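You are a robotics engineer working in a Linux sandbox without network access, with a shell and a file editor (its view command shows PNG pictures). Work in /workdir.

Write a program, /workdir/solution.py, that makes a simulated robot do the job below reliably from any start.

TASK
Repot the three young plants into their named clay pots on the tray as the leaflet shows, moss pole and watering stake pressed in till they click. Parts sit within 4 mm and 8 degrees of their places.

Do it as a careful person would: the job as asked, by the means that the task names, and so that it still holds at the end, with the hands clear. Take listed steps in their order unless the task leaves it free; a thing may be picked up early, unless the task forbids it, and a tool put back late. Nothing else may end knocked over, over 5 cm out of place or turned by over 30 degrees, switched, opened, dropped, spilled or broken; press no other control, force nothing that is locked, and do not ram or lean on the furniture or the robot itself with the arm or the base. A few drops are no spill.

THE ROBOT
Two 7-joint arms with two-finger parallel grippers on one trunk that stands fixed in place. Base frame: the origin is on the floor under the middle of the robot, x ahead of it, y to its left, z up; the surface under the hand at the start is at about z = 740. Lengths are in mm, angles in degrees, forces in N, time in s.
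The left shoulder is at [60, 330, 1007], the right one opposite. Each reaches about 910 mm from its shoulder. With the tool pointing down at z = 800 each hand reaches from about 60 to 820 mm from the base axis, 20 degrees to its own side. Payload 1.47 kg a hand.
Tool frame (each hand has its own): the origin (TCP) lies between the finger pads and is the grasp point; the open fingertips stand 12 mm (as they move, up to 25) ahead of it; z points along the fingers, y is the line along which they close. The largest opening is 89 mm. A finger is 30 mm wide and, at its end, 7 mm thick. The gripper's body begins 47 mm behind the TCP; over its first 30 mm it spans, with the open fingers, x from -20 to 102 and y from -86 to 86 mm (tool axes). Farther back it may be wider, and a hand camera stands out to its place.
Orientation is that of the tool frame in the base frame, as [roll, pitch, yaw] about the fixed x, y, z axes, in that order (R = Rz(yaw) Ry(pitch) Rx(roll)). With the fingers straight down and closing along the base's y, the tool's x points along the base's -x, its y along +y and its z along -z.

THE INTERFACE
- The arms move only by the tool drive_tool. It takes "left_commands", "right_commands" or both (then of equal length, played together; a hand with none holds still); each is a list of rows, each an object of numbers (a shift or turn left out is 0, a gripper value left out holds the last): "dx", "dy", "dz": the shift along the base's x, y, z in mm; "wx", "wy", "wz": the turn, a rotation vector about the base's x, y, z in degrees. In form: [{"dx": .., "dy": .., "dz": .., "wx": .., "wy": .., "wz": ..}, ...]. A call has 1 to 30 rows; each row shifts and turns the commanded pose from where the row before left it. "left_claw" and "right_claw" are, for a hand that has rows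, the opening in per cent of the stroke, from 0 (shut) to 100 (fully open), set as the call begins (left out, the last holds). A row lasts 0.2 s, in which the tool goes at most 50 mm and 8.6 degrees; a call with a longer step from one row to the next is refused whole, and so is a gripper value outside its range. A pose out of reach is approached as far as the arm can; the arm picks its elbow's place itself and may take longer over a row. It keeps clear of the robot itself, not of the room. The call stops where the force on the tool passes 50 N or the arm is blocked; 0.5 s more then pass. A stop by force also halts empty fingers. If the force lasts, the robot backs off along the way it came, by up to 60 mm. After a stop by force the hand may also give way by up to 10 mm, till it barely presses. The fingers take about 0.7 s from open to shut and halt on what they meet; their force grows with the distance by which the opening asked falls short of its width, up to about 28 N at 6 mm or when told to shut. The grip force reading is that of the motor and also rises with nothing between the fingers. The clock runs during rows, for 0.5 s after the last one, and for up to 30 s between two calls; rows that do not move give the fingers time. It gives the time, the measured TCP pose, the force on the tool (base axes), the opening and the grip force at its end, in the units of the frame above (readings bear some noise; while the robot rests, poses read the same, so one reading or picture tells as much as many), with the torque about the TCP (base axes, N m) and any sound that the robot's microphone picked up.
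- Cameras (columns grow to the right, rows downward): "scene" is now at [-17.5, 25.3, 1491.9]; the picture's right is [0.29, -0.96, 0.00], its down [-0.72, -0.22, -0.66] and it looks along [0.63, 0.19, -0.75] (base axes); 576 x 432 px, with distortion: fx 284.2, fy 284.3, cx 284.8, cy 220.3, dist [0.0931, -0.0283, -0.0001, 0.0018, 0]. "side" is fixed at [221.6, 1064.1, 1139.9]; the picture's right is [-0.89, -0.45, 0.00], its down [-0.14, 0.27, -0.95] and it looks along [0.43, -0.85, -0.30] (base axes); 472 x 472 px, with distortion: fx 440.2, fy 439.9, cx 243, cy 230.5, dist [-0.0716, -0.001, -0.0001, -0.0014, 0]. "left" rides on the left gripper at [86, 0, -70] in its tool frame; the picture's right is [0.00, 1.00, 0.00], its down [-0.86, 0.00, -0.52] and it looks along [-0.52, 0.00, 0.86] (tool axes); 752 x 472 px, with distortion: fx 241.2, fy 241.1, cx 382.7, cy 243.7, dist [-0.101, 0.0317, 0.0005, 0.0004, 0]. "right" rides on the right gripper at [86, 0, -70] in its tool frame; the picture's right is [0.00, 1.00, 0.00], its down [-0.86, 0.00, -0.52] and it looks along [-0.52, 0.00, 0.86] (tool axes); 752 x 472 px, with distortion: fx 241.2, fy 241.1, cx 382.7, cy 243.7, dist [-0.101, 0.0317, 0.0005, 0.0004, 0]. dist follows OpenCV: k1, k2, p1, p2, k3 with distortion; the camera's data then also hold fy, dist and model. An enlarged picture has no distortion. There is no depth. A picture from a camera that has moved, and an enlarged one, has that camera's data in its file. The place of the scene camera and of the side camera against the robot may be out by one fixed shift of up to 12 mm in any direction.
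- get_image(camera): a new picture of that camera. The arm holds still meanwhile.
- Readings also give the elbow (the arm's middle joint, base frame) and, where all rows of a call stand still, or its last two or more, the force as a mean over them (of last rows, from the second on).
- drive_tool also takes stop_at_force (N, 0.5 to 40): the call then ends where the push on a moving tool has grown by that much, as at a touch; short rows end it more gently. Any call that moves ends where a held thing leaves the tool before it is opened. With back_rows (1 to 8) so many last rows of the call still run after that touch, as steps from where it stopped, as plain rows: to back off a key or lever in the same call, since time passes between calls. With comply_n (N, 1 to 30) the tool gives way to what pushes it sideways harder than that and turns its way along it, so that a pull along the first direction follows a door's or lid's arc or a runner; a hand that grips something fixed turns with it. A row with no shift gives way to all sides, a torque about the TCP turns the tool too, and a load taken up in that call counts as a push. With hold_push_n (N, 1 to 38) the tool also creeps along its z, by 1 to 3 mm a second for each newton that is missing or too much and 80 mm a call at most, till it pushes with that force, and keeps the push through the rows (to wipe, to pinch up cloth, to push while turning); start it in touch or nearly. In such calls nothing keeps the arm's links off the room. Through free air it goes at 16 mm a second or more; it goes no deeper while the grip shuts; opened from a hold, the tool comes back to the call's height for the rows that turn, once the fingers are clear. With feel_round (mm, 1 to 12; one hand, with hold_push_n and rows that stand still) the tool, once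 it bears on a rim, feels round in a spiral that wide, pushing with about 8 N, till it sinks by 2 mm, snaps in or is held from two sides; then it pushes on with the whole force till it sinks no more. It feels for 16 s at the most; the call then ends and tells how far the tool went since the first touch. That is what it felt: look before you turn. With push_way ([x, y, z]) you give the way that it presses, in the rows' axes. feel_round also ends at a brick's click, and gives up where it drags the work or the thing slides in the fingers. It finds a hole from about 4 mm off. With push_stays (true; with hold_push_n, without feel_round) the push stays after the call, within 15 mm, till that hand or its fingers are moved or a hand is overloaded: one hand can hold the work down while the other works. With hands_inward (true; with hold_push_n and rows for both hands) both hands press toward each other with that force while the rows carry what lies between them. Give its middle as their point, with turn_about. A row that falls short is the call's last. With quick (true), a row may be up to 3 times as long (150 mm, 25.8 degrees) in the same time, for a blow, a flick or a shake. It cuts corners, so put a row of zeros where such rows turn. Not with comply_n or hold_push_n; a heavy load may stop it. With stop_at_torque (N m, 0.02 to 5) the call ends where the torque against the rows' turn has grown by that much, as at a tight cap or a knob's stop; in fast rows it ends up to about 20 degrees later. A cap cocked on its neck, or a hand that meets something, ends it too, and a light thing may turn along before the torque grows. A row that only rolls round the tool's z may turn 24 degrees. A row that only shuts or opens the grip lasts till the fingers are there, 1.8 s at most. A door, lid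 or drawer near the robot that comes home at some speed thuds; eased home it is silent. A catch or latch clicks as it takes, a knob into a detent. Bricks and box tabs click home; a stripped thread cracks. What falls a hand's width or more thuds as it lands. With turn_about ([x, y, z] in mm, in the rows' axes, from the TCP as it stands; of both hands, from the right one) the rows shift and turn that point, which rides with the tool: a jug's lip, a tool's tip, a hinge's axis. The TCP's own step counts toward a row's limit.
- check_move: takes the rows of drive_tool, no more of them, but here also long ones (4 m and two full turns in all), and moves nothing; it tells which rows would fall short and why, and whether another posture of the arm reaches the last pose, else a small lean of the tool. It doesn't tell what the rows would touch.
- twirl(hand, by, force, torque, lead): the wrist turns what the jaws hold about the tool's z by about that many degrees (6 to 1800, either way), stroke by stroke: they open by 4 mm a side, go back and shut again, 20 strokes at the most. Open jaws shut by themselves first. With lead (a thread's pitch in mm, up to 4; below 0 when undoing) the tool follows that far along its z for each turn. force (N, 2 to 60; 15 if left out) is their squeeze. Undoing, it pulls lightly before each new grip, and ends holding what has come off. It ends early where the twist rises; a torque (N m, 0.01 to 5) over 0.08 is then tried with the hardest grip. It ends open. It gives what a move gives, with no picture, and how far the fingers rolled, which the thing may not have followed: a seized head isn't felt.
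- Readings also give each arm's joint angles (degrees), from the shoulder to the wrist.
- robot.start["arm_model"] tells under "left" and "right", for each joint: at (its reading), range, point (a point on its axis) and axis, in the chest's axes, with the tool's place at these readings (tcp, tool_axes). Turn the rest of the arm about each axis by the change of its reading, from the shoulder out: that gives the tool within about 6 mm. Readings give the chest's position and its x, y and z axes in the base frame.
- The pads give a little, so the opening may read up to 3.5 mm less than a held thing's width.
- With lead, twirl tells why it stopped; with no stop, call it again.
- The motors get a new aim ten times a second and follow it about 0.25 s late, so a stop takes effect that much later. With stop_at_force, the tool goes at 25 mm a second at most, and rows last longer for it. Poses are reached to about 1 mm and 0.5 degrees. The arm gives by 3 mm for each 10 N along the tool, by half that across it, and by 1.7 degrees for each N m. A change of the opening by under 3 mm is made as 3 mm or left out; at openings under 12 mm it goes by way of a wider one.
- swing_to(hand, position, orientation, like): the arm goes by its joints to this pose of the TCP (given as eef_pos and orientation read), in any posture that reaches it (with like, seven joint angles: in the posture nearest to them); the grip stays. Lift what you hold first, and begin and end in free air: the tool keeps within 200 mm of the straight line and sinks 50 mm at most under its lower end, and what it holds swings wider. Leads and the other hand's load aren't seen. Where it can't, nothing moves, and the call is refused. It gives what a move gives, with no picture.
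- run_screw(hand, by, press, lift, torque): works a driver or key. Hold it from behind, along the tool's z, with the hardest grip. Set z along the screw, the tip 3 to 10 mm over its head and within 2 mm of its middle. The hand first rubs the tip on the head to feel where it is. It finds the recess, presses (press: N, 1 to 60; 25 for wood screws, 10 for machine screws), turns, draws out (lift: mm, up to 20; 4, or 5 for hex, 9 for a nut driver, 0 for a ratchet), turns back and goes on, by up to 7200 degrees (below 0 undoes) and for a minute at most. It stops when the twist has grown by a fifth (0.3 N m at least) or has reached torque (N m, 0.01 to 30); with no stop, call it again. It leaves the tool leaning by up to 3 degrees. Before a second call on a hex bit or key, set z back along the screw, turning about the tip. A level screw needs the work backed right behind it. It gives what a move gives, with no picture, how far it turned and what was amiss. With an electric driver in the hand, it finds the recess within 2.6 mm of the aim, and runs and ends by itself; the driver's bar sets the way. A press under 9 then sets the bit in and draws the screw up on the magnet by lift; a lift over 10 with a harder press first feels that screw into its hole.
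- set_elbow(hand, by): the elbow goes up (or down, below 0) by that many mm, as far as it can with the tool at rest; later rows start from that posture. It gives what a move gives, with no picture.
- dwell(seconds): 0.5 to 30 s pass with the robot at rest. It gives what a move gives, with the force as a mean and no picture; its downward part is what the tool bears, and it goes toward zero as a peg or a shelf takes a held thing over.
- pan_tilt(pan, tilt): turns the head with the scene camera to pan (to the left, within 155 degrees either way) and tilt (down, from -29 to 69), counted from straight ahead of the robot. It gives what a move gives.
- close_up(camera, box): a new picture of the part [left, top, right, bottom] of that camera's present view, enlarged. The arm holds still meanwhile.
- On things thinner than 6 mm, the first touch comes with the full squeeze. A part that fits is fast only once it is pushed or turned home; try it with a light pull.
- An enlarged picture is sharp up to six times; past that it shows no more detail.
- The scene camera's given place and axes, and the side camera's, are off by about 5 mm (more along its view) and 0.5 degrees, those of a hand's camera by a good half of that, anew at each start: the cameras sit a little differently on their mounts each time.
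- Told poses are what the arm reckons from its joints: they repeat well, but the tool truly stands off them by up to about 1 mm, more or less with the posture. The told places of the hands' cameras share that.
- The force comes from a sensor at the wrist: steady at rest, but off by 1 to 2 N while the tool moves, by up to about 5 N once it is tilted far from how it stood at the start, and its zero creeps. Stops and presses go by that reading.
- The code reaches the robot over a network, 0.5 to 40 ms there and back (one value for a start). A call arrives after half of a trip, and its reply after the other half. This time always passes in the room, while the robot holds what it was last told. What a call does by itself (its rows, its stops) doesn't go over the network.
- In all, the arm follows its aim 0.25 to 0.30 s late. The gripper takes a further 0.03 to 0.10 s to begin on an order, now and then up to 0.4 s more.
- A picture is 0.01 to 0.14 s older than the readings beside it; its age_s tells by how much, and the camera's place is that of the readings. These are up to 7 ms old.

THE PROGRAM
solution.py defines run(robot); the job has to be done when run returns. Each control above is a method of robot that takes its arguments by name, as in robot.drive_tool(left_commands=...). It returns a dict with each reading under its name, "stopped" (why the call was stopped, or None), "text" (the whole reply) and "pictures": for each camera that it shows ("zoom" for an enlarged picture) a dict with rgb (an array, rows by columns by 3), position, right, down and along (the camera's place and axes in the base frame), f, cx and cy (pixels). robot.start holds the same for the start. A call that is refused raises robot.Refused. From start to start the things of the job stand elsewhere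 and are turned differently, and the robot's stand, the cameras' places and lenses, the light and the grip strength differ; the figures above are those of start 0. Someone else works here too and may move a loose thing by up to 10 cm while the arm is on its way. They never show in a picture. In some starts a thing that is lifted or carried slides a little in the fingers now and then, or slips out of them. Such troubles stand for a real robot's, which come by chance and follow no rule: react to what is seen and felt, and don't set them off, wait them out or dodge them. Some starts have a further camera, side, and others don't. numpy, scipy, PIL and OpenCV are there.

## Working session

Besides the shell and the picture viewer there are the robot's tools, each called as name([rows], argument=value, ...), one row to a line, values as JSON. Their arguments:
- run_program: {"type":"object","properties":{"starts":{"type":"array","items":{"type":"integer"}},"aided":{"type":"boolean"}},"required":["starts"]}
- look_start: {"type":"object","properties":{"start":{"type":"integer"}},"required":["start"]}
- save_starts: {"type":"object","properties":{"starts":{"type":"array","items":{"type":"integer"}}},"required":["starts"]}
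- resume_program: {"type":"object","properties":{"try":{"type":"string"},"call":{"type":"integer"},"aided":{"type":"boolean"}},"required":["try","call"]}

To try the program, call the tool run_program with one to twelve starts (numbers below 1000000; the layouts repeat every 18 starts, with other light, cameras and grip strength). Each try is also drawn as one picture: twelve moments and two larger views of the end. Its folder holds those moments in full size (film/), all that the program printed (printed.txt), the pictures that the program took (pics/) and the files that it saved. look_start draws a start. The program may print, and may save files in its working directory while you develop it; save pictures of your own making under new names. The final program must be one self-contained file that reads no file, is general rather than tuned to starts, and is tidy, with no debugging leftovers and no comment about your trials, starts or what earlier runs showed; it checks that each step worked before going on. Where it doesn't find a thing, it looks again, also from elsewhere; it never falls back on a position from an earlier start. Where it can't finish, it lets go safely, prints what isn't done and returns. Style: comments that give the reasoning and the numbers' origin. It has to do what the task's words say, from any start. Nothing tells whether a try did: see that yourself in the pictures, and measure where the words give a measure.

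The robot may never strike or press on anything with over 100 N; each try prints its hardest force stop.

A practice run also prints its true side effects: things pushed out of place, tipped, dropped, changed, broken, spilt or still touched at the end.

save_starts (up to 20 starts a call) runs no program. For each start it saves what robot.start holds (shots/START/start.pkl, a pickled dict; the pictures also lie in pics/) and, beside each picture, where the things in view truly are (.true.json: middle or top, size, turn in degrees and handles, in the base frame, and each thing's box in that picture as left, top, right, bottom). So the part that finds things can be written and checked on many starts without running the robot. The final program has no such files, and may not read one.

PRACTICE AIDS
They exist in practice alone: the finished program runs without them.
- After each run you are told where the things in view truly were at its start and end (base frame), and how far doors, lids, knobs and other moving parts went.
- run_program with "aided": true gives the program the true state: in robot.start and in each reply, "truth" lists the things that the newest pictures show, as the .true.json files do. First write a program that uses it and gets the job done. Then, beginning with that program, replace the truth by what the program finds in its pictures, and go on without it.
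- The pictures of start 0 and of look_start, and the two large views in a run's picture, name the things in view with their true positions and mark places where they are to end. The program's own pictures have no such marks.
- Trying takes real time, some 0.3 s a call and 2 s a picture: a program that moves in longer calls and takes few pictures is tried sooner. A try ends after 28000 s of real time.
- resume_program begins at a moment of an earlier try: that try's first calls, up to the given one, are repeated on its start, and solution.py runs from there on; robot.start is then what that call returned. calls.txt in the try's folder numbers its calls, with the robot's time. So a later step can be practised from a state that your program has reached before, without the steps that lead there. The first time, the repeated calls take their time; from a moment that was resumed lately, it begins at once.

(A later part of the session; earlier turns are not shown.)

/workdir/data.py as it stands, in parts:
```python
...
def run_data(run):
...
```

```bash
cd /workdir && cat src/60_routes.py src/65_hands.py
```

```text
# ---------------------------------------------------------------- routes

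class Space:
    """What a hand and its load have to keep clear of: a cloud of surface points, and the bench."""

    def __init__(self, clouds, bench):
        self.tree = cKDTree(np.vstack(clouds), balanced_tree=False)
        self.bench = bench

    def gaps(self, balls, floor=True):
        """The least gap for each set of balls [n, m, 4]; gaps over 40 mm all count as 40."""
        centres, radii = balls[..., :3], balls[..., 3]
        gap = np.full(radii.shape, 40.0)
        for part, widest in ((radii <= 14, 14), (radii > 14, 62)):
            if part.any():
                gap[part] = self.tree.query(centres[part], distance_upper_bound=widest + 40)[0] - radii[part]
        if floor:
            gap = np.minimum(gap, centres[..., 2] - radii - self.bench)
        return np.minimum(gap.min(-1), 40.0)


def placed(tools, balls):
    tools = np.asarray(tools).reshape(-1, 4, 4)
    centres = np.einsum("nij,mj->nmi", tools[:, :3, :3], balls[:, :3]) + tools[:, None, :3, 3]
    return np.concatenate([centres, np.broadcast_to(balls[None, :, 3:], centres.shape[:2] + (1,))], -1)


class Leg:
    """A straight move. A level leg turns about the vertical, which keeps a load upright; any other
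    turns the fingers' direction the short way and rolls about it. laps adds whole turns."""

    def __init__(self, start, end, level=False, laps=0):
        self.start, self.end, self.level, self.laps = start, end, level, laps
        A, B = start[:3, :3], end[:3, :3]
        self.axis = UP if level else A[:, 2]
        moved = B @ A.T @ self.axis
        cross = np.cross(self.axis, moved)
        self.swing = unit(cross) * np.arctan2(norm(cross), self.axis @ moved)
        rest = Rotation.from_rotvec(-self.swing).as_matrix() @ B @ A.T
        self.twist = Rotation.from_matrix(rest).as_rotvec() @ self.axis + 2 * np.pi * laps
        self.length = norm(end[:3, 3] - start[:3, 3])
        self.angle = np.degrees(np.hypot(self.twist, norm(self.swing)))

    def at(self, shares):
        shares = np.asarray(shares, float)[:, None]
        turn = Rotation.from_rotvec(shares * self.swing) * Rotation.from_rotvec(shares * self.twist * self.axis)
        tools = np.tile(np.eye(4), (len(shares), 1, 1))
        tools[:, :3, :3] = turn.as_matrix() @ self.start[:3, :3]
        tools[:, :3, 3] = self.start[:3, 3] + shares * (self.end[:3, 3] - self.start[:3, 3])
        return tools

    def steps(self, shift=14.0, turn=4.0):
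        count = int(max(1, np.ceil(self.length / shift), np.ceil(self.angle / turn)))
        return self.at(np.arange(1, count + 1) / count)

    def paced(self, shift, turn):
        """One pose a row, the first and last rows shorter so that nothing is jerked."""
        need = max(self.length / shift, self.angle / turn, 0.01)
        count = int(np.ceil(need + 1)) if need > 1 else 1 + (need > 0.4)
        pace = np.minimum(1.0, np.minimum(np.arange(count) + 1, count - np.arange(count)) / 2)
        return self.at(np.cumsum(pace) / pace.sum())

    def effort(self):
        return np.hypot(self.length, 4 * self.angle) + 40


def chain_of(poses, level=False):
    return [Leg(a, b, level) for a, b in zip(poses, poses[1:])]


def level_legs(start, end):
    """The two ways round between two poses of an upright load, the shorter first."""
    return sorted((Leg(start, end, True, laps) for laps in (0, 1, -1)), key=Leg.effort)[:2]


def reversed_legs(legs):
    return [Leg(leg.end, leg.start, leg.level, leg.laps * -1) for leg in legs[::-1]]


class Router:
    """Tries ways for one arm, with the given balls round its tool, on the model of the arm and the bench.
    Plans are made with full margins; ease (0 to 1) gives them up where things turned out otherwise."""

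    # A swing sinks by 50 mm at most, and the tallest part tops out at 1020.
    HIGH = 1130.0

    def __init__(self, kinematics, space, balls, ease=0.0):
        self.kinematics, self.space, self.balls, self.ease = kinematics, space, balls, ease
        self.ends = []

    def set_ends(self, *poses):
        """Right over these poses the way may be as tight as they are; the margin grows with the distance."""
        self.ends = [(T[:2, 3], min(self.space.gaps(placed(T, self.balls))[0] - 1.5, 4.0) - 4 * self.ease) for T in poses]

    def trace(self, q, legs):
        """The arm's angles after the legs, or None if it can't follow them."""
        for leg in legs:
            trail = self.kinematics.follow(q, leg.steps())
            if trail is None or not self.kinematics.allows(trail[2], 240 - 60 * self.ease).all():
                return None
            if np.any(self.space.gaps(arm_balls(leg.steps(), *trail[1:])) < 6 - 10 * self.ease):
                return None
            q = trail[0][-1]
        return q

    def clear(self, legs):
        tools = np.concatenate([leg.steps() for leg in legs])
        need = np.full(len(tools), 15 - 9 * self.ease)
        for position, gap in self.ends:
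            need = np.minimum(need, gap + 0.15 * np.linalg.norm(tools[:, :2, 3] - position, axis=1))
        return all(np.all(self.space.gaps(placed(tools[part], self.balls)) >= need[part])
                   for part in (slice(len(tools) // 2, len(tools) // 2 + 1), slice(None, None, 5), slice(None)))

    def inward(self, T, by):
        return shifted(T, by * unit((self.kinematics.shoulder - T[:3, 3]) * (1, 1, 0)))

    def climbs(self, q, start):
        """Ways from start up into free air, the plainest first, each with the angles at its top."""
        self.set_ends(start)
        if start[2, 3] > self.HIGH - 5:
            yield [], q
        for back, rise in ((0, 0), (0, 60), (50, 0), (0, 130), (50, 60), (100, 0), (100, 100)):
            knee = shifted(start @ pose((0, 0, -back)), rise * UP)
            for pull in (0, 70, 140, 220, -70):
                top = self.inward(shifted(knee, max(self.HIGH - knee[2, 3], 10) * UP), pull)
                legs = chain_of([start, knee, top] if back or rise else [start, top])
                end = self.trace(q, legs) if top[0, 3] > 230 and self.clear(legs) else None
                if end is not None:
                    yield legs, end

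    def descents(self, poses):
        """Ways down from free air through the poses, found backward from a good posture at the last one:
        (angles at the top, legs to the first pose, angles at the last)."""
        onward = chain_of(poses)
        for posture in self.kinematics.postures(poses[-1]):
            q = self.trace(posture, reversed_legs(onward))
            for legs, top in self.climbs(q, poses[0]) if q is not None else ():
                end = self.trace(top, reversed_legs(legs) + onward)
                if end is not None:
                    yield top, reversed_legs(legs), end
                    break

    def carry(self, q, start, goal, then):
        """A way that keeps the load upright: straight, or up, across and down, also bowed toward the shoulder.
        From its end the arm has to be able to follow the poses in then. Gives the legs and the angles after those."""
        self.set_ends(start, goal)
        heights = max(start[2, 3], goal[2, 3]) + np.array([0, 40, 80, 125, 175, 230, 290])
        for whole in level_legs(start, goal):
            routes, failures = [], 0
            for height in heights:
                a, b = (shifted(T, (height - T[2, 3]) * UP) for T in (start, goal))
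                for bow in (0, 80, 160, -70):
                    middle = self.inward(whole.at([0.5])[0], bow)
                    middle[2, 3] = height
                    routes += [[start, first, middle, last, goal] for first in (start, a) for last in (goal, b)]
            routes = np.array(routes)
            routes = routes[np.isfinite(self.kinematics.best(routes[:, 1:4], 12.0)[-1][:, int(q[5] < 0)]).reshape(-1, 3).all(1)]
            spans = np.linalg.norm(np.diff(routes[..., :3, 3], axis=1), axis=-1)
            for k in np.argsort((spans + 30 * (spans > 0.5)).sum(1)):
                legs = [leg for leg in chain_of(routes[k], True) if leg.length > 0.5 or leg.angle > 0.2]
                if failures < 5 and (not legs or self.clear(legs)):
                    end = self.trace(q, legs + chain_of([goal, *then]))
                    if end is not None:
                        return legs, end
                    failures += 1
        return None, None

    def swings(self, start, goal):
        """Ways between two postures in free air, as the postures to swing to in turn. The joints move evenly, if need
        be by way of a more upright arm; each stretch is so short that the robot has no cause to seek its own way."""
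        for upright_share in (0, 0.25, 0.5, 0.75):
            middle = (start + goal) / 2 * (1 - upright_share * np.array([0, 1, 0, 1, 0, 0, 0]))
            path = np.vstack([np.linspace(start, middle, 21), np.linspace(middle, goal, 21)[1:]])
            tools, points, axes = (np.array(part) for part in zip(*map(self.kinematics.chain, path)))
            links = arm_balls(tools, points[:, 3], points[:, 4], axes[:, 4])
            if min(self.space.gaps(placed(tools, self.balls))[3:-3].min() - 30, self.space.gaps(links)[3:-3].min() - 15) < 0:
                continue
            tips, stops = tools[:, :3, 3], [0]
            while stops[-1] < 40:
                i = stops[-1]
                stops.append(next(j for j in range(20 if upright_share and i < 20 else 40, i, -1)
                                  if np.linalg.norm(tips[i:j + 1] - np.linspace(tips[i], tips[j], j - i + 1), axis=1).max() < 170
                                  and tips[i:j + 1, 2].min() > min(tips[i, 2], tips[j, 2]) - 40))
            yield path[stops[1:]]


# ---------------------------------------------------------------- moving a hand

class Trouble(Exception):
    """A step did not go as it should."""


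class Hand:
    STROKE = 88.8

    def __init__(self, rig, name, side):
        self.rig, self.name, self.side = rig, name, side
        self.kinematics = Kinematics(rig.state["arm_model"][name], np.array(rig.state["chest position"]))
        self.gape = self.STROKE
        self.load, self.hold, self.heard = None, None, []
        # Beside the bench, where the arm hides nothing from the head and is out of the other's way.
        self.rest = pose((220, 800 * side, 1130), tool_axes(65 * side, 20, 90 * side))

    def reading(self, key):
        return np.array(self.rig.state[f"{self.name}_{key}"], float)

    @property
    def tool(self):
        return pose(self.reading("eef_pos"), Rotation.from_euler("xyz", self.reading("orientation"), degrees=True).as_matrix())

    @property
    def angles(self):
        return self.reading("joint angles")

    @property
    def opening(self):
        return float(self.reading("opening"))

    def balls(self):
        if self.load is None:
            return hand_balls(self.gape)
        return np.vstack([hand_balls(round(self.opening)), placed(self.hold, self.load.balls)[0]])

    def call(self, rows, **options):
        self.rig.state = self.rig.robot.drive_tool(**{self.name + "_commands": rows}, **options)
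        self.heard += [line for line in self.rig.state["text"].splitlines() if line.startswith("heard")]
        if self.load is not None:
            self.load.T = self.tool @ self.hold
        return self.rig.state["stopped"]

    def drive(self, tools, **options):
        """Through the poses, one a row, and one row at rest. Gives why it was stopped, or None."""
        tools = [self.tool, *tools]
        rows = [dict(zip(("dx", "dy", "dz", "wx", "wy", "wz"), np.r_[b[:3, 3] - a[:3, 3], turn_between(a, b)].tolist()))
                for a, b in zip(tools, tools[1:])] + [{}]
        for part in np.array_split(np.array(rows), (len(rows) + 29) // 30):
            stopped = self.call(list(part), **options)
            if stopped:
                return stopped
        return None

    def follow(self, legs, pace=(44.0, 7.8), **options):
        stopped = self.drive([tool for leg in legs for tool in leg.paced(*pace)], **options)
        if stopped:
            raise Trouble(f"the {self.name} arm was stopped: {stopped}")
        if norm(self.tool[:3, 3] - legs[-1].end[:3, 3]) > 8 or norm(turn_between(self.tool, legs[-1].end)) > 4:
            raise Trouble(f"the {self.name} arm fell short")

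    def glide(self, goal, pace=(22.0, 5.0), **options):
        self.follow([Leg(self.tool, goal)], pace, **options)

    def settle(self, goal):
        """A move ends up to 1.5 mm off; a second, short one takes that out."""
        for _ in range(2):
            if norm(self.tool[:3, 3] - goal[:3, 3]) > 0.5 or norm(turn_between(self.tool, goal)) > 0.25:
                self.glide(goal)

    def feel(self, goal, force, step=5.0):
        """Straight toward goal till the push grows by force. True if something was touched."""
        return bool(self.drive(Leg(self.tool, goal).steps(step, 2.0), stop_at_force=force))

    def claw(self, gape):
        return {self.name + "_claw": float(np.clip(100 * gape / self.STROKE, 0, 100))}

    def set_claw(self, gape):
        self.gape = gape
        self.call([{}], **self.claw(gape))

    def swing(self, angles):
        goal = self.kinematics.chain(angles)[0]
        orientation = Rotation.from_matrix(goal[:3, :3]).as_euler("xyz", degrees=True)
        self.rig.state = self.rig.robot.swing_to(hand=self.name, position=goal[:3, 3].tolist(),
                                                 orientation=orientation.tolist(), like=np.array(angles).tolist())
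        if self.rig.state["stopped"]:
            raise Trouble(f"the {self.name} arm was stopped: {self.rig.state['stopped']}")
```

```bash
cd /workdir && cat src/70_plans.py
```

```text
# ---------------------------------------------------------------- choosing a grip

class Bench:
    """The parts as last seen, and the fixed things round them."""

    def __init__(self):
        self.tray, self.pack, self.block = Tray(), Pack(), Block()
        self.pots = [Pot(name + " pot") for name in ("terracotta", "cream", "slate")]
        self.discs = [Disc() for _ in range(3)]
        self.plants = make_plants()
        self.pole = Cane("moss pole", [(12.3, 32), (12.3, 222)], 205.0)
        self.stake = Cane("watering stake", [(8, 32), (8, 76), (14, 94), (14, 124)], 70.0)
        self.things = [self.tray, self.pack, self.block, *self.pots, *self.discs, *self.plants, self.pole, self.stake]
        # The robot's columns and mast with the margin that it keeps, the fence, and the neighbours' kits.
        self.fixed = [lathe([(90, 740), (90, 1090), (0, 1090)], (60, y), 14) for y in (330, -330)] + [
            lathe([(70, 740), (70, 1550)], (-60, 0), 14), sheet((960, -900, BENCH), (0, 1800, 0), (0, 0, 700), 15),
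            sheet((835, -370, BENCH), (0, -400, 0), (110, 0, 270), 12), slab((665, -425), 330, 230, 25),
            slab((665, -690), 330, 300, 150), slab((620, 940), 440, 300, 150)]

    def clouds(self, without=()):
        """The leaflet leans back from just behind the tray; its place along the tray varies, so it counts as 600 wide."""
        x, y, _ = self.tray.at if self.tray.T is not None else (720, 150, 0)
        leaflet = [sheet((min(x + 105, 815), y - 130, BENCH), edge, (110, 0, 270), 9) for edge in ((0, 600, 0), (190, 0, 0))]
        return self.fixed + leaflet + [thing.points() for thing in self.things if thing.T is not None and thing not in without]

    def space(self, without=(), extra=()):
        return Space(self.clouds(without) + list(extra), BENCH)


class Move:
    """One part carried by one hand: the tool's pose in the part's frame, where the part is taken and set down,
    and the ways (in the tool's frame) by which the open hand comes and leaves."""

    def __init__(self, hand, thing, k, source, target, way_in, way_out):
        self.hand, self.thing, self.k, self.source, self.target = hand, thing, k, source, target
        self.grip, self.width, _ = (column[k] for column in thing.grip_table())
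        self.gape, self.release = self.width + np.array(thing.slack)
        self.way_in, self.way_out, self.descent, self.final = way_in, way_out, None, True

    def pick_poses(self):
        grasp = self.source @ self.grip
        return [grasp @ pose(self.way_in), grasp, shifted(grasp, self.thing.lift_at(self.source) * UP)]

    def put_poses(self):
        seat = self.target @ self.grip
        return [shifted(seat, self.thing.lift_at(self.target) * UP), seat, seat @ pose(self.way_out)]


class Planner:
    WAY, LEAST_GAP, FAIR = 70.0, 2.0, 14.0

    def __init__(self, bench, thing):
        self.bench, self.thing = bench, thing
        self.grips, self.widths, self.dislike = thing.grip_table()
        self.others, self.own = bench.space(without=[thing]), Space([thing.cloud], -1000)
        self.known = {}
        grid = np.array([(x, y, BENCH) for x in (420, 490, 560, 630, 700) for y in range(-250, 620, 70)])
        columns = np.array([[(x, y, BENCH + z, 60) for z in (30, 130, 230)] for x, y, _ in grid])
        self.spots = [upright(*spot, yaw) for spot in grid[self.others.gaps(columns, floor=False) > 20]
                      for yaw in (range(0, 360, 20) if len(thing.turns) < 3 else [0])]

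    def access(self, k, T, leaving):
        """With the part at T: the least gap round the hand at grip k, on its best way to it, and that way."""
        grip, gape = self.grips[k], self.widths[k] + self.thing.slack[leaving]
        key = (np.round(T @ grip, 2) + 0.0).tobytes(), gape
            opened, shut = hand_balls(gape), hand_balls(self.widths[k])
            gap, best = self.others.gaps(placed(T @ grip, opened))[0], (-1.0, None)
            if gap >= self.LEAST_GAP:
                rising = [shifted(T @ grip, z * UP) for z in np.linspace(0, self.thing.lift_at(T), 4)]
                gap = min(gap, self.others.gaps(placed(rising, shut)).min())
                for way in (-grip[:3, 2], unit(UP - grip[:3, 2]), unit(-grip[:3, 2] * (1, 1, 0.01)), UP):
                    path = np.array([shifted(grip, share * self.WAY * way) for share in (0, 0.1, 0.2, 0.35, 0.5, 0.75, 1)])
                    least = min(gap, self.own.gaps(placed(path, opened)).min(), self.others.gaps(placed(T @ path, opened)).min())
                    if least > best[0] + 1.0:
                        best = (least, self.WAY * way @ grip[:3, :3])
                    if least > min(gap - 1, 7):
                        break
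            self.known[key] = best

    def comfort(self, hand, places, which):
        """For [place, grip of which, bend of the wrist]: the arm's cost there or lifted off it, and joints 5 and 7."""
        low, high = np.split(self.postures(hand, [*places, *(shifted(T, self.thing.lift_at(T) * UP) for T in places)], which), 2)
        low[..., 0] = np.maximum(low[..., 0], high[..., 0])
        return low

    def postures(self, hand, places, which):
        """The cost is inf where the arm can't reach or its links would touch something."""
        tools = (np.array(places)[:, None] @ self.grips[which][None]).reshape(-1, 4, 4)
        # On a round part many pairs of place and grip come to the same pose of the tool.
        _, first, same = np.unique(np.round(tools, 2).reshape(-1, 16) + 0.0, axis=0, return_index=True, return_inverse=True)
        tools = tools[first]
        table = np.tile([np.inf, 0, 0], (len(tools), 2, 1))
        flange = tools[:, :3, 3] - norm(hand.kinematics.hand) * tools[:, :3, 2]
        near = np.flatnonzero(np.linalg.norm(flange - hand.kinematics.shoulder, axis=1) < hand.kinematics.stretch + 80)
        for part in np.array_split(near, len(near) // 500 + 1) if len(near) else ():
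            q, elbows, wrists, forearms, cost = hand.kinematics.best(tools[part], 12.0)
            fine = np.nonzero(np.isfinite(cost))
            if len(fine[0]):
                links = arm_balls(tools[part[fine[0]]], elbows[fine], wrists[fine], forearms[fine])
                cost[fine] = np.where(self.others.gaps(links) > 8, cost[fine], np.inf)
            table[part] = np.stack([cost, q[..., 4], q[..., 6]], -1)
        return table[same.ravel()].reshape(len(places), -1, 2, 3)

    @staticmethod
    def effort(a, b):
        """The cost of going between two entries of comfort. A wrist that has to turn far runs into its stops."""
        return (a[..., 0] + b[..., 0] + np.sum(((a[..., 1:] - b[..., 1:]) / 130) ** 4, -1)).min(-1)

    @staticmethod
    def tightness(gap):
        return (max(10.0 - gap, 0.0) / 3.5) ** 2

    def moves(self, hands, source, targets, enough=25):
        """The best moves from source to any of the targets, as (cost, move)."""
        candidates, everything = [], np.arange(len(self.grips))
        for hand, extra in hands:
            first = self.comfort(hand, [source], everything)[0]
            which = np.flatnonzero(np.isfinite(first[..., 0]).any(1))
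            if len(which):
                turn = np.array([wrap(yaw_of(target) - yaw_of(source)) / 150 for target in targets]) ** 2
                cost = self.effort(first[which], self.comfort(hand, targets, which)) + self.dislike[which] + extra + turn[:, None]
                candidates += [(cost[j, i], hand, which[i], j) for j, i in zip(*np.nonzero(np.isfinite(cost)))]
        found = []
        for cost, hand, k, j in sorted(candidates, key=lambda entry: entry[0]):
            if len(found) >= enough and (cost > found[0][0] or len(found) >= 6 * enough):
                break
            gap_in, way_in = self.access(k, source, False)
            if gap_in >= self.LEAST_GAP:
                gap_out, way_out = self.access(k, targets[j], True)
                if gap_out >= self.LEAST_GAP:
                    move = Move(hand, self.thing, k, source, targets[j], way_in, way_out)
                    found.append((cost + self.tightness(gap_in) + self.tightness(gap_out), move))
                    found.sort(key=lambda entry: entry[0])
        return found

    def usable(self, hands, places, leaving, count):
        """The count best grips at any of the places, as (cost of the grip, hand, k, its entry of comfort)."""
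        candidates, found = [], []
        for hand, extra in hands:
            table = self.comfort(hand, places, np.arange(len(self.grips)))
            cost = table[..., 0].min(-1) + self.dislike + extra
            candidates += [(cost[j, k], hand, k, j, table[j, k]) for j, k in zip(*np.nonzero(np.isfinite(cost)))]
        for cost, hand, k, j, entry in sorted(candidates, key=lambda entry: entry[0]):
            gap, _ = self.access(k, places[j], leaving)
            if gap >= self.LEAST_GAP and not any(other[1:3] == (hand, k) for other in found):
                found.append((cost - entry[:, 0].min() + self.tightness(gap), hand, k, entry))
            if len(found) == count:
                break
        return found

    def on_spots(self, hand, k):
        """The entries of comfort for grip k at every free spot."""
        if (hand, k) not in self.known:
            self.known[hand, k] = self.comfort(hand, self.spots, [k])[:, 0]
        return self.known[hand, k]

    def stopovers(self, hands, source, targets, stops):
        """Moves to a free spot from which the part should reach a target with stops - 1 further stopovers,
        as (cost of the whole chain, move), the cheapest first."""
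        starts, ends = self.usable(hands, [source], False, 14), self.usable(hands, targets, True, 14)
        if not (self.spots and starts and ends):
            return
        first, last = (np.array([cost + self.effort(entry, self.on_spots(hand, k)) for cost, hand, k, entry in grips])
                       for grips in (starts, ends))
        rest = last.min(0)
        if stops > 1:
            tables = [self.on_spots(hand, k) for hand, _ in hands for k in range(0, len(self.grips), len(self.grips) // 8 + 1)]
            near = np.argsort(rest)[:60]
            rest = np.min([(self.effort(table[:, None], table[None, near]) + rest[near]).min(1) for table in tables], 0)
        way = sum(np.array([norm(spot[:3, 3] - T[:3, 3]) for spot in self.spots]) for T in (source, targets[0]))
        total = first.min(0) + rest + way / 400
        for j in np.argsort(total)[:80]:
            for i in np.argsort(first[:, j])[:3]:
                _, hand, k, _ = starts[i]
                gap, way_out = self.access(k, self.spots[j], True)
                if np.isfinite(first[i, j] + rest[j]) and gap >= self.LEAST_GAP:
                    yield total[j], Move(hand, self.thing, k, source, self.spots[j], self.access(k, source, False)[1], way_out)
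                    break

    def turnable(self, move):
        """A quick test of the joints alone, before the costly one."""
        kinematics, (_, grasp, lifted), (above, seat, _) = move.hand.kinematics, move.pick_poses(), move.put_poses()
        for posture in kinematics.postures(grasp):
            for whole in level_legs(lifted, above):
                middle = whole.at([0.5])[0]
                for bow, rise in ((70, 50), (-30, 140)):
                    top = shifted(middle, bow * unit((kinematics.shoulder - middle[:3, 3]) * (1, 1, 0)) + rise * UP)
                    legs = chain_of([grasp, lifted, top, above, seat], True)
                    if kinematics.follow(posture, np.concatenate([leg.steps(35, 8) for leg in legs])) is not None:
                        return True
        return False

    def rehearsed(self, move, ease=0.0):
        """True if the arm can be led through the whole move, from free air back to free air."""
        if not (ease or self.turnable(move)):
            return False
        kinematics, pick, put = move.hand.kinematics, move.pick_poses(), move.put_poses()
        before, after = (Router(kinematics, self.bench.space([self.thing], [apply(T, self.thing.cloud)]), hand_balls(gape), ease)
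                         for T, gape in ((move.source, move.gape), (move.target, move.release)))
        load = placed(inverse(move.grip), self.thing.balls)[0]
        loaded = Router(kinematics, self.others, np.vstack([hand_balls(move.width), load]), ease)
        for move.descent in before.descents(pick):
            _, angles = loaded.carry(move.descent[2], pick[2], put[0], put[1:])
            if angles is not None and any(True for _ in after.climbs(angles, put[2])):
                return True
        return False

    def renewed(self, move):
        """True if a move planned earlier still works, now that the part stands where it does."""
        move.source = self.thing.T
        gap, move.way_in = self.access(move.k, move.source, False)
        return gap >= self.LEAST_GAP and any(self.rehearsed(move, ease) for ease in (0.0, 0.5))

    def chain(self, hands, source, targets, stops, limit, tries):
        """A rehearsed list of moves with that many stopovers and a cost under limit, or an empty one."""
        moves = self.stopovers(hands, source, targets, stops) if stops else self.moves(hands, source, targets, tries)
        for cost, move in islice(moves, tries):
            if cost < limit and self.rehearsed(move):
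                move.final = not stops
                rest = self.chain(hands, move.target, targets, stops - 1, limit, 4) if stops else []
                if rest or not stops:
                    return [move] + rest
        return []

    def choose(self, hands, targets):
        """The moves that take the part to one of the targets. A stopover is better than a cramped grip."""
        for stops, limit in ((0, self.FAIR), (1, 2 * self.FAIR), (0, np.inf), (2, np.inf), (1, np.inf)):
            moves = self.chain(hands, self.thing.T, targets, stops, limit, 20)
            if moves:
                return moves
        return []
```

```bash
cd /workdir && cat src/80_job.py truth_tail.py data.py; cat src/30_motion0.py | head -5
```

```text
# ---------------------------------------------------------------- the job

class Job:
    def __init__(self, robot):
        self.robot, self.state = robot, robot.start
        self.hands = [Hand(self, "left", 1), Hand(self, "right", -1)]
        self.bench = Bench()

    def routers(self, hand):
        space = self.bench.space(without=[hand.load])
        return [Router(hand.kinematics, space, hand.balls(), ease) for ease in (0.0, 0.4, 1.0)]

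    def rise(self, hand):
        legs = next((legs for router in self.routers(hand) for legs, _ in router.climbs(hand.angles, hand.tool)), None)
        if legs is None:
            # Even the slimmest margins leave no way, so it is felt for: back along the fingers, then up.
            hand.feel(hand.tool @ pose((0, 0, -30)), 8.0)
            if hand.feel(shifted(hand.tool, (Router.HIGH - hand.tool[2, 3]) * UP), 8.0) or hand.tool[2, 3] < Router.HIGH - 60:
                raise Trouble(f"no free way up for the {hand.name} hand")
        elif legs:
            hand.follow(legs)

    def swing(self, hand, angles):
        self.rise(hand)
        for goals in ([angles], [hand.kinematics.postures(hand.rest)[0], angles]):
            if all(self.try_swings(hand, goal) for goal in goals):
                return
        raise Trouble(f"no free way to swing the {hand.name} arm")

    def try_swings(self, hand, goal):
        start = hand.angles
        if np.abs(start - goal).max() < 1:
            return True
        for stops in self.routers(hand)[0].swings(start, goal):
            try:
                for angles in stops:
                    hand.swing(angles)
                return True
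            except self.robot.Refused:
                if np.abs(start - hand.angles).max() > 1:
                    break
        return False

    def park(self, hand):
        if norm(hand.tool[:3, 3] - hand.rest[:3, 3]) > 20:
            self.swing(hand, hand.kinematics.postures(hand.rest)[0])

    def plan(self, thing, place):
        hands = [(hand, 0.5 * (norm(hand.tool[:3, 3] - hand.rest[:3, 3]) < 20)) for hand in self.hands]
        moves = Planner(self.bench, thing).choose(hands, [place @ upright(0, 0, thing.drop, turn) for turn in thing.turns])
        if not moves:
            raise Trouble(f"no grip found for the {thing.name}")
        return moves

    def pick(self, move):
        hand, thing = move.hand, move.thing
        for other in self.hands:
            if other is not hand:
                self.park(other)
        top, legs, _ = move.descent
        self.swing(hand, top)
        hand.gape = move.gape
        self.eyes.on_top(hand, thing)
        hand.follow(legs, **hand.claw(move.gape))
        self.eyes.before_pick(hand, thing)
        move.source = thing.T
        entry, grasp, lifted = move.pick_poses()
        hand.glide(Leg(entry, grasp).at([0.55])[0])
        if hand.feel(grasp, 5.0):
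            raise Trouble(f"the fingers met something on their way to the {thing.name}")
        hand.settle(grasp)
        hand.set_claw(0)
        if not move.width - 4.5 < hand.opening < move.width + 14:
            raise Trouble(f"the fingers did not close on the {thing.name}")
        hand.load, hand.hold = thing, inverse(hand.tool) @ thing.T
        self.eyes.gripped(hand)
        if hand.feel(shifted(hand.tool, 20 * UP), 14.0):
            raise Trouble(f"the {thing.name} sticks")
        hand.glide(lifted)
        self.eyes.lifted(hand)

    def put(self, move):
        hand, thing, final = move.hand, move.thing, move.final
        move.grip = inverse(hand.hold)
        above, seat, out = move.put_poses()
        ways = (router.carry(hand.angles, hand.tool, above, [seat])[0] for router in self.routers(hand))
        legs = next((legs for legs in ways if legs is not None), None)
        if legs is None:
            raise Trouble(f"no free way to carry the {thing.name}")
        if legs:
            hand.follow(legs, (32.0, 7.0))
        self.eyes.before_put(hand, move, final)
        above, seat, out = move.put_poses()
        near = shifted(seat, thing.guarded * UP)
        hand.glide(near)
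        hand.settle(near)
        self.eyes.near_put(hand)
        if isinstance(thing, Cane) and final:
            self.press(hand, seat)
        elif isinstance(thing, Plant) and final:
            self.thread(hand, seat)
        elif thing.drop and final:
            hand.feel(seat, 3.0)
        else:
            hand.feel(shifted(seat, -4 * UP), 5.0, 3.0)
        self.eyes.seated(hand, seat)
        hand.load = None
        hand.set_claw(move.release)
        thing.T = upright(*thing.at[:2], move.target[2, 3] - final * thing.drop, yaw_of(thing.T))
        out = hand.tool @ pose(move.way_out)
        hand.feel(Leg(hand.tool, out).at([0.3])[0], 6.0)
        hand.glide(out)
        self.eyes.after_put(hand, thing)

    def press(self, hand, seat):
        hand.feel(shifted(seat, -6 * UP), 3.0, 3.0)
        hand.heard.clear()
        for force in (10, 13, 16, 19, 22, 26):
            self.eyes.seated(hand, seat)
            hand.feel(shifted(hand.tool, -20 * UP), force, 1.5)
            if hand.heard:
                break

    def thread(self, hand, seat):
        for aside in [np.zeros(3), *ring(4.0, 0, 6), *ring(7.5, 0, 10)]:
            hand.glide(shifted(seat, aside + 29 * UP))
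            hand.feel(shifted(seat, aside + 16 * UP), 3.0, 3.0)
            self.eyes.seated(hand, seat)
            if hand.tool[2, 3] < seat[2, 3] + 18:
                break
        hand.feel(shifted(seat, -4 * UP), 5.0, 3.0)

    def set_aside(self):
        bench = self.bench
        hands = [(hand, 0) for hand in self.hands]
        for disc in bench.discs:
            now = [pot.T for pot in bench.pots]
            for k, pot in enumerate(bench.pots):
                pot.T = bench.tray.ring(k - 1)
            hemmed_in = not Planner(bench, disc).usable(hands, [disc.T], False, 1)
            for pot, T in zip(bench.pots, now):
                pot.T = T
            if hemmed_in:
                planner = Planner(bench, disc)
                for move in planner.chain(hands, disc.T, [T for T in planner.spots if T[0, 3] < 600], 0, np.inf, 20):
                    move.final = False
                    self.pick(move)
                    self.put(move)

    def bring(self, thing, place):
        if norm(thing.at - place[:3, 3]) < 6:
            return
        moves = self.plan(thing, place)
        for _ in range(5):
            if not moves:
                break
            move = moves.pop(0)
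            self.pick(move)
            self.put(move)
            if moves and not Planner(self.bench, thing).renewed(moves[0]):
                moves = self.plan(thing, place)

    def work(self):
        bench = self.bench
        self.eyes.survey()
        self.set_aside()
        for k, pot in enumerate(bench.pots):
            self.bring(pot, bench.tray.ring(k - 1))
        for disc, pot in zip(sorted(bench.discs, key=lambda disc: -disc.at[1]), bench.pots):
            self.bring(disc, upright(*pot.at + Pot.FLOOR * UP, yaw_of(bench.tray.T)))
        for k in (2, 1, 0):
            self.bring(bench.plants[k], upright(*bench.pots[k].at + (Pot.FLOOR + Disc.THICK) * UP, yaw_of(bench.tray.T) + 110 * (k == 2)))
        self.eyes.sockets()
        for cane, plant in ((bench.pole, bench.plants[0]), (bench.stake, bench.plants[2])):
            self.bring(cane, plant.T @ pose((*Plant.SOCKET, Plant.SOIL + 4 - Cane.PEG)))
        for hand in self.hands:
            self.park(hand)
        self.eyes.survey()

import pickle, time, traceback
def fill(b,tr):
    g=lambda n:[t for t in tr if n in t['name']]
    P=lambda t,yaw=None:upright(*t['centre'][:2],t['foot_top_z'][0],t['yaw'] if yaw is None else yaw)
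    t=g('tray')[0]; b.tray.T=P(t,wrap(t['yaw']+90,180)-90)
    for p in b.pots: p.T=P(g(p.name.split()[0]+' windowsill')[0])
    for d,p in zip(b.discs,b.pots): d.T=p.T@pose((0,0,5))
    for d,t in zip(b.discs,g('disc')): d.T=P(t)
    for p in b.plants: p.T=P(g(p.name)[0])@pose((0,9.2,0))
    b.pack.T=P(g('pack')[0],wrap(g('pack')[0]['yaw']+90,180)) if g('pack') else b.pack.T if b.pack.T is not None else upright(*b.plants[1].at[:2],740,yaw_of(b.plants[1].T))
    b.pole.T=P(g('pole')[0]); b.stake.T=P(g('stake')[0]); b.block.T=upright(*(b.pole.at+b.stake.at)[:2]/2,740,bearing(b.pole.at-b.stake.at))
LOG=[]; CALLS=[]; OUT=open('log.txt','w')
def say(*a): print(*a,file=OUT,flush=True)
class Spy:
    def __init__(s,r): s.r=r; s.start=r.start; s.Refused=r.Refused; s.truth=r.start.get('truth')
    def __getattr__(s,n):
        def f(**k):
            r=getattr(s.r,n)(**k); s.truth=r.get('truth')
            CALLS.append(dict(name=n,args={a:b for a,b in k.items() if 'commands' not in a},hand=[a[0] for a in k if 'commands' in a],**{a:b for a,b in r.items() if a not in('pictures',)}))
            h=[l for l in r['text'].split('\n') if l.startswith('heard')]
            if h: say('  HEARD',h,len(CALLS))
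            return r
        return f
class Eyes:
    def __init__(s,job): s.job=job
    def shot(s,tag,cam,thing=None,box=None):
        j=s.job; r=j.robot.get_image(camera=cam) if box is None else j.robot.close_up(camera=cam,box=box)
        LOG.append(dict(tag=tag,cam=cam,call=len(CALLS),thing=thing and j.bench.things.index(thing),pic=list(r['pictures'].values())[0],truth=r.get('truth'),state={k:v for k,v in j.state.items() if k not in('pictures','truth')},belief=[t.T for t in j.bench.things],load=[(h.load and j.bench.things.index(h.load),h.hold,h.gape) for h in j.hands]))
        return r['truth']
    def true_pose(s,tr,thing):
        c=[t for t in tr if all(w in t['name'] for w in thing.name.split())]
        if not c: say('   not in truth'); return None
        t=min(c,key=lambda t:norm(np.array(t['centre'][:2])-thing.at[:2]))
        T=upright(*t['centre'][:2],t['foot_top_z'][0],t['yaw'])@pose((0,9.2*isinstance(thing,Plant),0))
        say('   truth',t['centre'],'yaw',t['yaw'],'tilt',t['tilt'],'diff',(T[:3,3]-thing.at).round(1),round(wrap(t['yaw']-yaw_of(thing.T))))
        return T
    def read(s,hand,tag):
        st=s.job.state; say(tag,hand.name,'call',len(CALLS),'t',st['t'],hand.tool[:3,3].round(1),'F',hand.reading('contact_force'),'op',hand.opening,(st['stopped'] or '')[:18])
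    def overhead(s,hand,x,y,tag):
        j=s.job; T=pose((x,y,1150),tool_axes(0,31,180))
        j.swing(hand,hand.kinematics.postures(T)[0]) ; hand.set_claw(88.8); return s.shot(tag,hand.name)
    def survey(s):
        j=s.job; tr=s.shot('scene','scene')
        if j.state['t']<1:
            for h in j.hands: h.glide(shifted(h.tool,(-20,0,1132-h.tool[2,3])),(40,7))
        for h in j.hands: j.park(h)
        j.state=j.robot.pan_tilt(pan=12,tilt=48)
        s.shot('scene','scene'); s.shot('sceneL','scene',None,[110,130,330,295]); s.shot('sceneR','scene',None,[260,130,480,295])
        L,R=j.hands; tr=[]
        s.overhead(L,540,450,'over'); s.overhead(L,560,130,'over'); 
        if j.state['t']<60: s.shot('leaflet','left',None,[226,0,526,188])
        j.park(L); fill(j.bench,s.overhead(R,640,-100,'over'))
    def sockets(s):
        j=s.job; L,R=j.hands; j.park(R); x,y,_=j.bench.tray.at
        s.overhead(L,x-60,y+60,'socket'); s.overhead(L,x-60,y-60,'socket')
    def on_top(s,hand,thing):
        s.read(hand,'--- top '+thing.name); s.true_pose(s.shot('top',hand.name,thing),thing)
    def before_pick(s,hand,thing):
        s.read(hand,'entry'); T=s.true_pose(s.shot('entry',hand.name,thing),thing)
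        if T is not None and norm(T[:3,3]-thing.at)>12: raise Moved()
        if T is not None and norm(T[:3,3]-thing.at)>1.5: thing.T=upright(*T[:3,3],yaw_of(thing.T))
    def gripped(s,hand):
        g=inverse(hand.hold); s.read(hand,'gripped az %d tilt %d camup %d'%(bearing(g[:3,2]),180-lean_of(g),g[2,0]>0)); s.true_pose(s.shot('gripped',hand.name,hand.load),hand.load)
    def lifted(s,hand): s.read(hand,'lifted'); s.true_pose(s.shot('lifted',hand.name,hand.load),hand.load)
    def before_put(s,hand,move,final):
        s.read(hand,'above'); s.true_pose(s.shot('above',hand.name,hand.load),hand.load)
    def near_put(s,hand):
        if isinstance(hand.load,(Plant,Cane)): s.read(hand,'near'); s.true_pose(s.shot('near',hand.name,hand.load),hand.load); s.shot('near','scene',hand.load,[190,110,390,260])
    def seated(s,hand,seat): s.read(hand,'seated %s'%(hand.tool[:3,3]-seat[:3,3]).round(1))
    def after_put(s,hand,thing):
        s.read(hand,'out'); T=s.true_pose(s.shot('out',hand.name,thing),thing)
        if T is not None: thing.T=T
class Moved(Exception): pass
_bring=Job.bring
def bring(job,thing,place):
    try: _bring(job,thing,place)
    except Moved:
        say('MOVED'); 
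        if thing in job.bench.discs:
            keep=[d.T for d in job.bench.discs]; c=min([t for t in job.robot.truth if 'disc' in t['name']],key=lambda t:norm(np.array(t['centre'][:2])-thing.at[:2])); thing.T=upright(*c['centre'][:2],740,c['yaw'])
        else:
            keep=[d.T for d in job.bench.discs]; fill(job.bench,job.robot.truth)
            for d,T in zip(job.bench.discs,keep): d.T=T
        _bring(job,thing,place)
Job.bring=bring
def run(robot):
    job=Job(Spy(robot))
    try: job.work()
    except Exception: traceback.print_exc(file=OUT); print(traceback.format_exc()[-300:])
    pickle.dump(dict(start=robot.start,data=LOG,calls=CALLS),open('data.pkl','wb')); OUT.close()
from sh import *
import functools
NAMES=['tray','pack','block','terracotta w','cream w','slate w','disc','disc','disc','monstera','money','ear','pole','stake']
def tpose(t):
    y=t['yaw']; n=t['name']
    if 'tray' in n: y=wrap(y+90,180)-90
    if 'pack' in n or 'block' in n: y=wrap(y+90,180)
    T=upright(*t['centre'][:2],t['foot_top_z'][0],y)
    return T@pose((0,9.2,0)) if 'young' in n else T
def draw(v,T,o,im=None,col=(255,0,255)):
    im=v.rgb.copy() if im is None else im
    for u,w in v.pixels(apply(T,o[:,:3])):
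        if abs(u)<5000 and abs(w)<5000: cv2.circle(im,(int(u*16),int(w*16)),14,col,-1,cv2.LINE_AA,4)
    return im
def crop(v,im,pts,size=360,pad=12):
    p=v.pixels(pts); p=p[abs(p).max(1)<3000]; c=(p.min(0)+p.max(0))/2; r=np.ptp(p,axis=0).max()/2+pad
    return cv2.warpAffine(im,np.array([[size/2/r,0,size/2-c[0]*size/2/r],[0,size/2/r,size/2-c[1]*size/2/r]]),(size,size),flags=cv2.INTER_CUBIC),lambda q:(v.pixels(q)-c)*size/2/r+size/2
def overlay(v,T,o,size=360,gain=1.,txt=''):
    im,f=crop(v,np.clip(v.rgb*gain,0,255).astype('u1'),apply(T,o[:,:3]),size)
    for u,w in f(apply(T,o[:,:3])):
        if abs(u)<5000 and abs(w)<5000: cv2.circle(im,(int(u*16),int(w*16)),18,(255,0,255),-1,cv2.LINE_AA,4)
    cv2.putText(im,txt,(3,14),0,.45,(255,255,0)); return im
@functools.lru_cache(None)
def run_data(run):
    D=load(run); d=D['data']
    D['mount']={h:true_mount([D['start']['pictures'][h]]+[x['pic'] for x in d if x['cam']==h and x['tag']=='over'][:2]) for h in('left','right')}
    last={}
    for x in [dict(truth=D['start']['truth'])]+d:
        x['true']=true={}; x['tilt']={}
        for t in x['truth']:
            ks=[k for k,n in enumerate(NAMES) if n in t['name'] and 'cedar' not in t['name']]
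            if ks==[6,7,8]:
                if 'belief' not in x or x['belief'][6] is None: ks=[k for k in ks if k not in true]
                else: ks=[min(ks,key=lambda k:norm(x['belief'][k][:2,3]-t['centre'][:2]))]
            if ks: true[ks[0]]=tpose(t); x['tilt'][ks[0]]=t['tilt']
        last.update(true); x['all']=dict(last)
        if 'pic' in x:
            h=x['cam']
            if h=='scene': x['view']=View(x['pic'])
            else:
                x['tool']=tool=toolof(x['state'],h); x['view']=View(x['pic'],tool@D['mount'][h],placed(tool,hand_balls(round(x['state'][h+'_opening'])))[0])
            x['view'].rgb=np.ascontiguousarray(x['pic']['rgb'])
    return D
RUNS=['023_start0','023_start1','023_start3','023_start5']
B=Bench()
def occl(x,k):
    bs=[placed(T,B.things[j].balls*(1,1,1,3))[0] for j,T in x['all'].items() if j!=k and not(j==0 and k in(3,4,5))]
    t=B.things[k]
    if isinstance(t,Plant): bs.append(placed(x['all'][k],as_balls(np.vstack([t.leaves,lathe([(6,72),(6,t.top)],t.stub)]),5,7))[0])
    if k==1: bs.append(placed(x['all'][k],as_balls(np.vstack([lathe([(30,14),(42,68)],(115*i,0)) for i in(-1,0,1)]),6))[0])
    return np.vstack(bs)
def sights(ks,far=420,runs=RUNS,tags=('top','entry','out','over','socket','above','near','lifted')):
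    for r in runs:
        for i,x in enumerate(run_data(r)['data']):
            if x['cam']=='scene' or x['tag'] not in tags: continue
            held=[l[0] for l in x['load'] if l[0] is not None]
            for k in ks:
                if k in x['true'] and k not in held and x['tilt'][k]==0 and norm(x['true'][k][:3,3]+50*UP-x['view'].eye)<far: yield r,i,x,k
def setup(x):
    for j,t in enumerate(B.things): t.T=x['all'].get(j)

class Rig:
    def __init__(s, robot):
        s.robot=robot; s.st=robot.start
        s.kin={h:Kinematics(robot.start['arm_model'][h],np.array(robot.start['chest position'])) for h in ('left','right')}
```

```bash
cd /workdir && cat sh.py ed.py t27.py | cut -c1-220; python3 - <<'E'
from data import *
D=run_data('023_start0')
for i,x in enumerate(D['data']):
    print(i,x['tag'],x['cam'],x['thing'],x['pic']['rgb'].shape,end=' | ')
E
```

```text
from rectv import *
def load(run): return pickle.load(open(glob.glob(f'runs/{run}*/data.pkl')[0],'rb'))
if __name__=='__main__':
    D=load(sys.argv[1])
    if len(sys.argv)==2:
        print([(i,d['tag'],d['cam'][0],d['thing']) for i,d in enumerate(D['data'])])
    else:
        ims=[]
        for i in sys.argv[2:]:
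            d=D['data'][int(i)]; im=np.ascontiguousarray(d['pic']['rgb']).copy(); cv2.putText(im,f"{i} {d['tag']}",(5,18),0,.6,(255,255,0),2); ims.append(im)
        sheet('a.png',ims,2)
def sub(f,a,b):
    import glob
    f=glob.glob(f'/workdir/src/{f}*.py')[0] if f.isdigit() else f
    s=open(f).read(); assert a in s,(f,a); open(f,'w').write(s.replace(a,b,1))
def between(f,a,b,new):
    import glob
    f=glob.glob(f'/workdir/src/{f}*.py')[0] if f.isdigit() else f
    s=open(f).read(); i=s.index(a); j=s.index(b,i) if b else len(s); open(f,'w').write(s[:i]+new+s[j:])
from data import *
rng=np.random.default_rng(0); ks=list(map(int,sys.argv[3:])); res=[]; t0=time.time(); bad=[]
for r,i,x,k in sights(ks,float(sys.argv[2]),tags=sys.argv[1].split(',')):
    if sys.argv[1] in('entry','out','entry,out') and x['thing']!=k: continue
    setup(x); T=x['true'][k]; th=B.things[k]; v=x['view']
    T1,q,n=locate(B,[v],th,shifted(T,np.r_[rng.uniform(-5,5,2),0])@upright(0,0,0,rng.uniform(-4,4)*(k!=0)))
    _,q0,n0=locate(B,[v],th,shifted(T,heading(rng.uniform(0,360))*rng.uniform(35,100)))
    if n<20: continue
    e=np.r_[(T1-T)[:2,3],0 if th.round else wrap(yaw_of(T1)-yaw_of(T))]; res.append(np.r_[e,q,q0,n])
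    if norm(e[:2])>2.6 or abs(e[2])>2.6: bad.append((r[4:],i,k,*e.round(1).tolist(),round(q,2),n))
a=np.array(res); P=lambda c:np.percentile(c,[0,10,50,90,100]).round(2)
print(ks,len(a),'mean',a[:,:3].mean(0),'sd',a[:,:3].std(0),'q',P(a[:,3]),'absent',P(a[:,4])[2:],'n',P(a[:,5])[:3].round(),'%.1fs'%((time.time()-t0)/len(a))); 
if bad: print('    ',str(bad[:6]).replace(' ','').replace("'",''))
0 scene scene None (432, 576, 3) | 1 scene scene None (432, 576, 3) | 2 sceneL scene None (435, 576, 3) | 3 sceneR scene None (435, 576, 3) | 4 over left None (472, 752, 3) | 5 over left None (472, 752, 3) | 6 leaflet left None (472, 752, 3) | 7 over right None (472, 752, 3) | 8 top left 3 (472, 752, 3) | 9 entry left 3 (472, 752, 3) | 10 gripped left 3 (472, 752, 3) | 11 lifted left 3 (472, 752, 3) | 12 above left 3 (472, 752, 3) | 13 out left 3 (472, 752, 3) | 14 top left 4 (472, 752, 3) | 15 entry left 4 (472, 752, 3) | 16 gripped left 4 (472, 752, 3) | 17 lifted left 4 (472, 752, 3) | 18 above left 4 (472, 752, 3) | 19 out left 4 (472, 752, 3) | 20 top left 5 (472, 752, 3) | 21 entry left 5 (472, 752, 3) | 22 gripped left 5 (472, 752, 3) | 23 lifted left 5 (472, 752, 3) | 24 above left 5 (472, 752, 3) | 25 out left 5 (472, 752, 3) | 26 top left 6 (472, 752, 3) | 27 entry left 6 (472, 752, 3) | 28 gripped left 6 (472, 752, 3) | 29 lifted left 6 (472, 752, 3) | 30 above left 6 (472, 752, 3) | 31 out left 6 (472, 752, 3) | 32 top left 7 (472, 752, 3) | 33 entry left 7 (472, 752, 3) | 34 gripped left 7 (472, 752, 3) | 35 lifted left 7 (472, 752, 3) | 36 above left 7 (472, 752, 3) | 37 out left 7 (472, 752, 3) | 38 top left 8 (472, 752, 3) | 39 entry left 8 (472, 752, 3) | 40 gripped left 8 (472, 752, 3) | 41 lifted left 8 (472, 752, 3) | 42 above left 8 (472, 752, 3) | 43 out left 8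 (472, 752, 3) | 44 top left 11 (472, 752, 3) | 45 entry left 11 (472, 752, 3) | 46 gripped left 11 (472, 752, 3) | 47 lifted left 11 (472, 752, 3) | 48 above left 11 (472, 752, 3) | 49 near left 11 (472, 752, 3) | 50 near scene 11 (435, 576, 3) | 51 out left 11 (472, 752, 3) | 52 top left 10 (472, 752, 3) | 53 entry left 10 (472, 752, 3) | 54 gripped left 10 (472, 752, 3) | 55 lifted left 10 (472, 752, 3) | 56 above left 10 (472, 752, 3) | 57 near left 10 (472, 752, 3) | 58 near scene 10 (435, 576, 3) | 59 out left 10 (472, 752, 3) | 60 top left 10 (472, 752, 3) | 61 entry left 10 (472, 752, 3) | 62 gripped left 10 (472, 752, 3) | 63 lifted left 10 (472, 752, 3) | 64 above left 10 (472, 752, 3) | 65 near left 10 (472, 752, 3) | 66 near scene 10 (435, 576, 3) | 67 out left 10 (472, 752, 3) | 68 top right 9 (472, 752, 3) | 69 entry right 9 (472, 752, 3) | 70 gripped right 9 (472, 752, 3) | 71 lifted right 9 (472, 752, 3) | 72 above right 9 (472, 752, 3) | 73 near right 9 (472, 752, 3) | 74 near scene 9 (435, 576, 3) | 75 out right 9 (472, 752, 3) | 76 top left 9 (472, 752, 3) | 77 entry left 9 (472, 752, 3) | 78 gripped left 9 (472, 752, 3) | 79 lifted left 9 (472, 752, 3) | 80 above left 9 (472, 752, 3) | 81 near left 9 (472, 752, 3) | 82 near scene 9 (435, 576, 3) | 83 out left 9 (472, 752, 3) | 84 top left 9 (472, 752, 3) | 85 entry left 9 (472, 752, 3) | 86 gripped left 9 (472, 752, 3) | 87 lifted left 9 (472, 752, 3) | 88 above left 9 (472, 752, 3) | 89 near left 9 (472, 752, 3) | 90 near scene 9 (435, 576, 3) | 91 out left 9 (472, 752, 3) | 92 socket left None (472, 752, 3) | 93 socket left None (472, 752, 3) | 94 top left 12 (472, 752, 3) | 95 entry left 12 (472, 752, 3) | 96 gripped left 12 (472, 752, 3) | 97 lifted left 12 (472, 752, 3) | 98 above left 12 (472, 752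, 3) | 99 near left 12 (472, 752, 3) | 100 near scene 12 (435, 576, 3) | 101 out left 12 (472, 752, 3) | 102 top left 13 (472, 752, 3) | 103 entry left 13 (472, 752, 3) | 104 gripped left 13 (472, 752, 3) | 105 lifted left 13 (472, 752, 3) | 106 above left 13 (472, 752, 3) | 107 near left 13 (472, 752, 3) | 108 near scene 13 (435, 576, 3) | 109 out left 13 (472, 752, 3) | 110 scene scene None (432, 576, 3) | 111 scene scene None (432, 576, 3) | 112 sceneL scene None (435, 576, 3) | 113 sceneR scene None (435, 576, 3) | 114 over left None (472, 752, 3) | 115 over left None (472, 752, 3) | 116 over right None (472, 752, 3) | 
```

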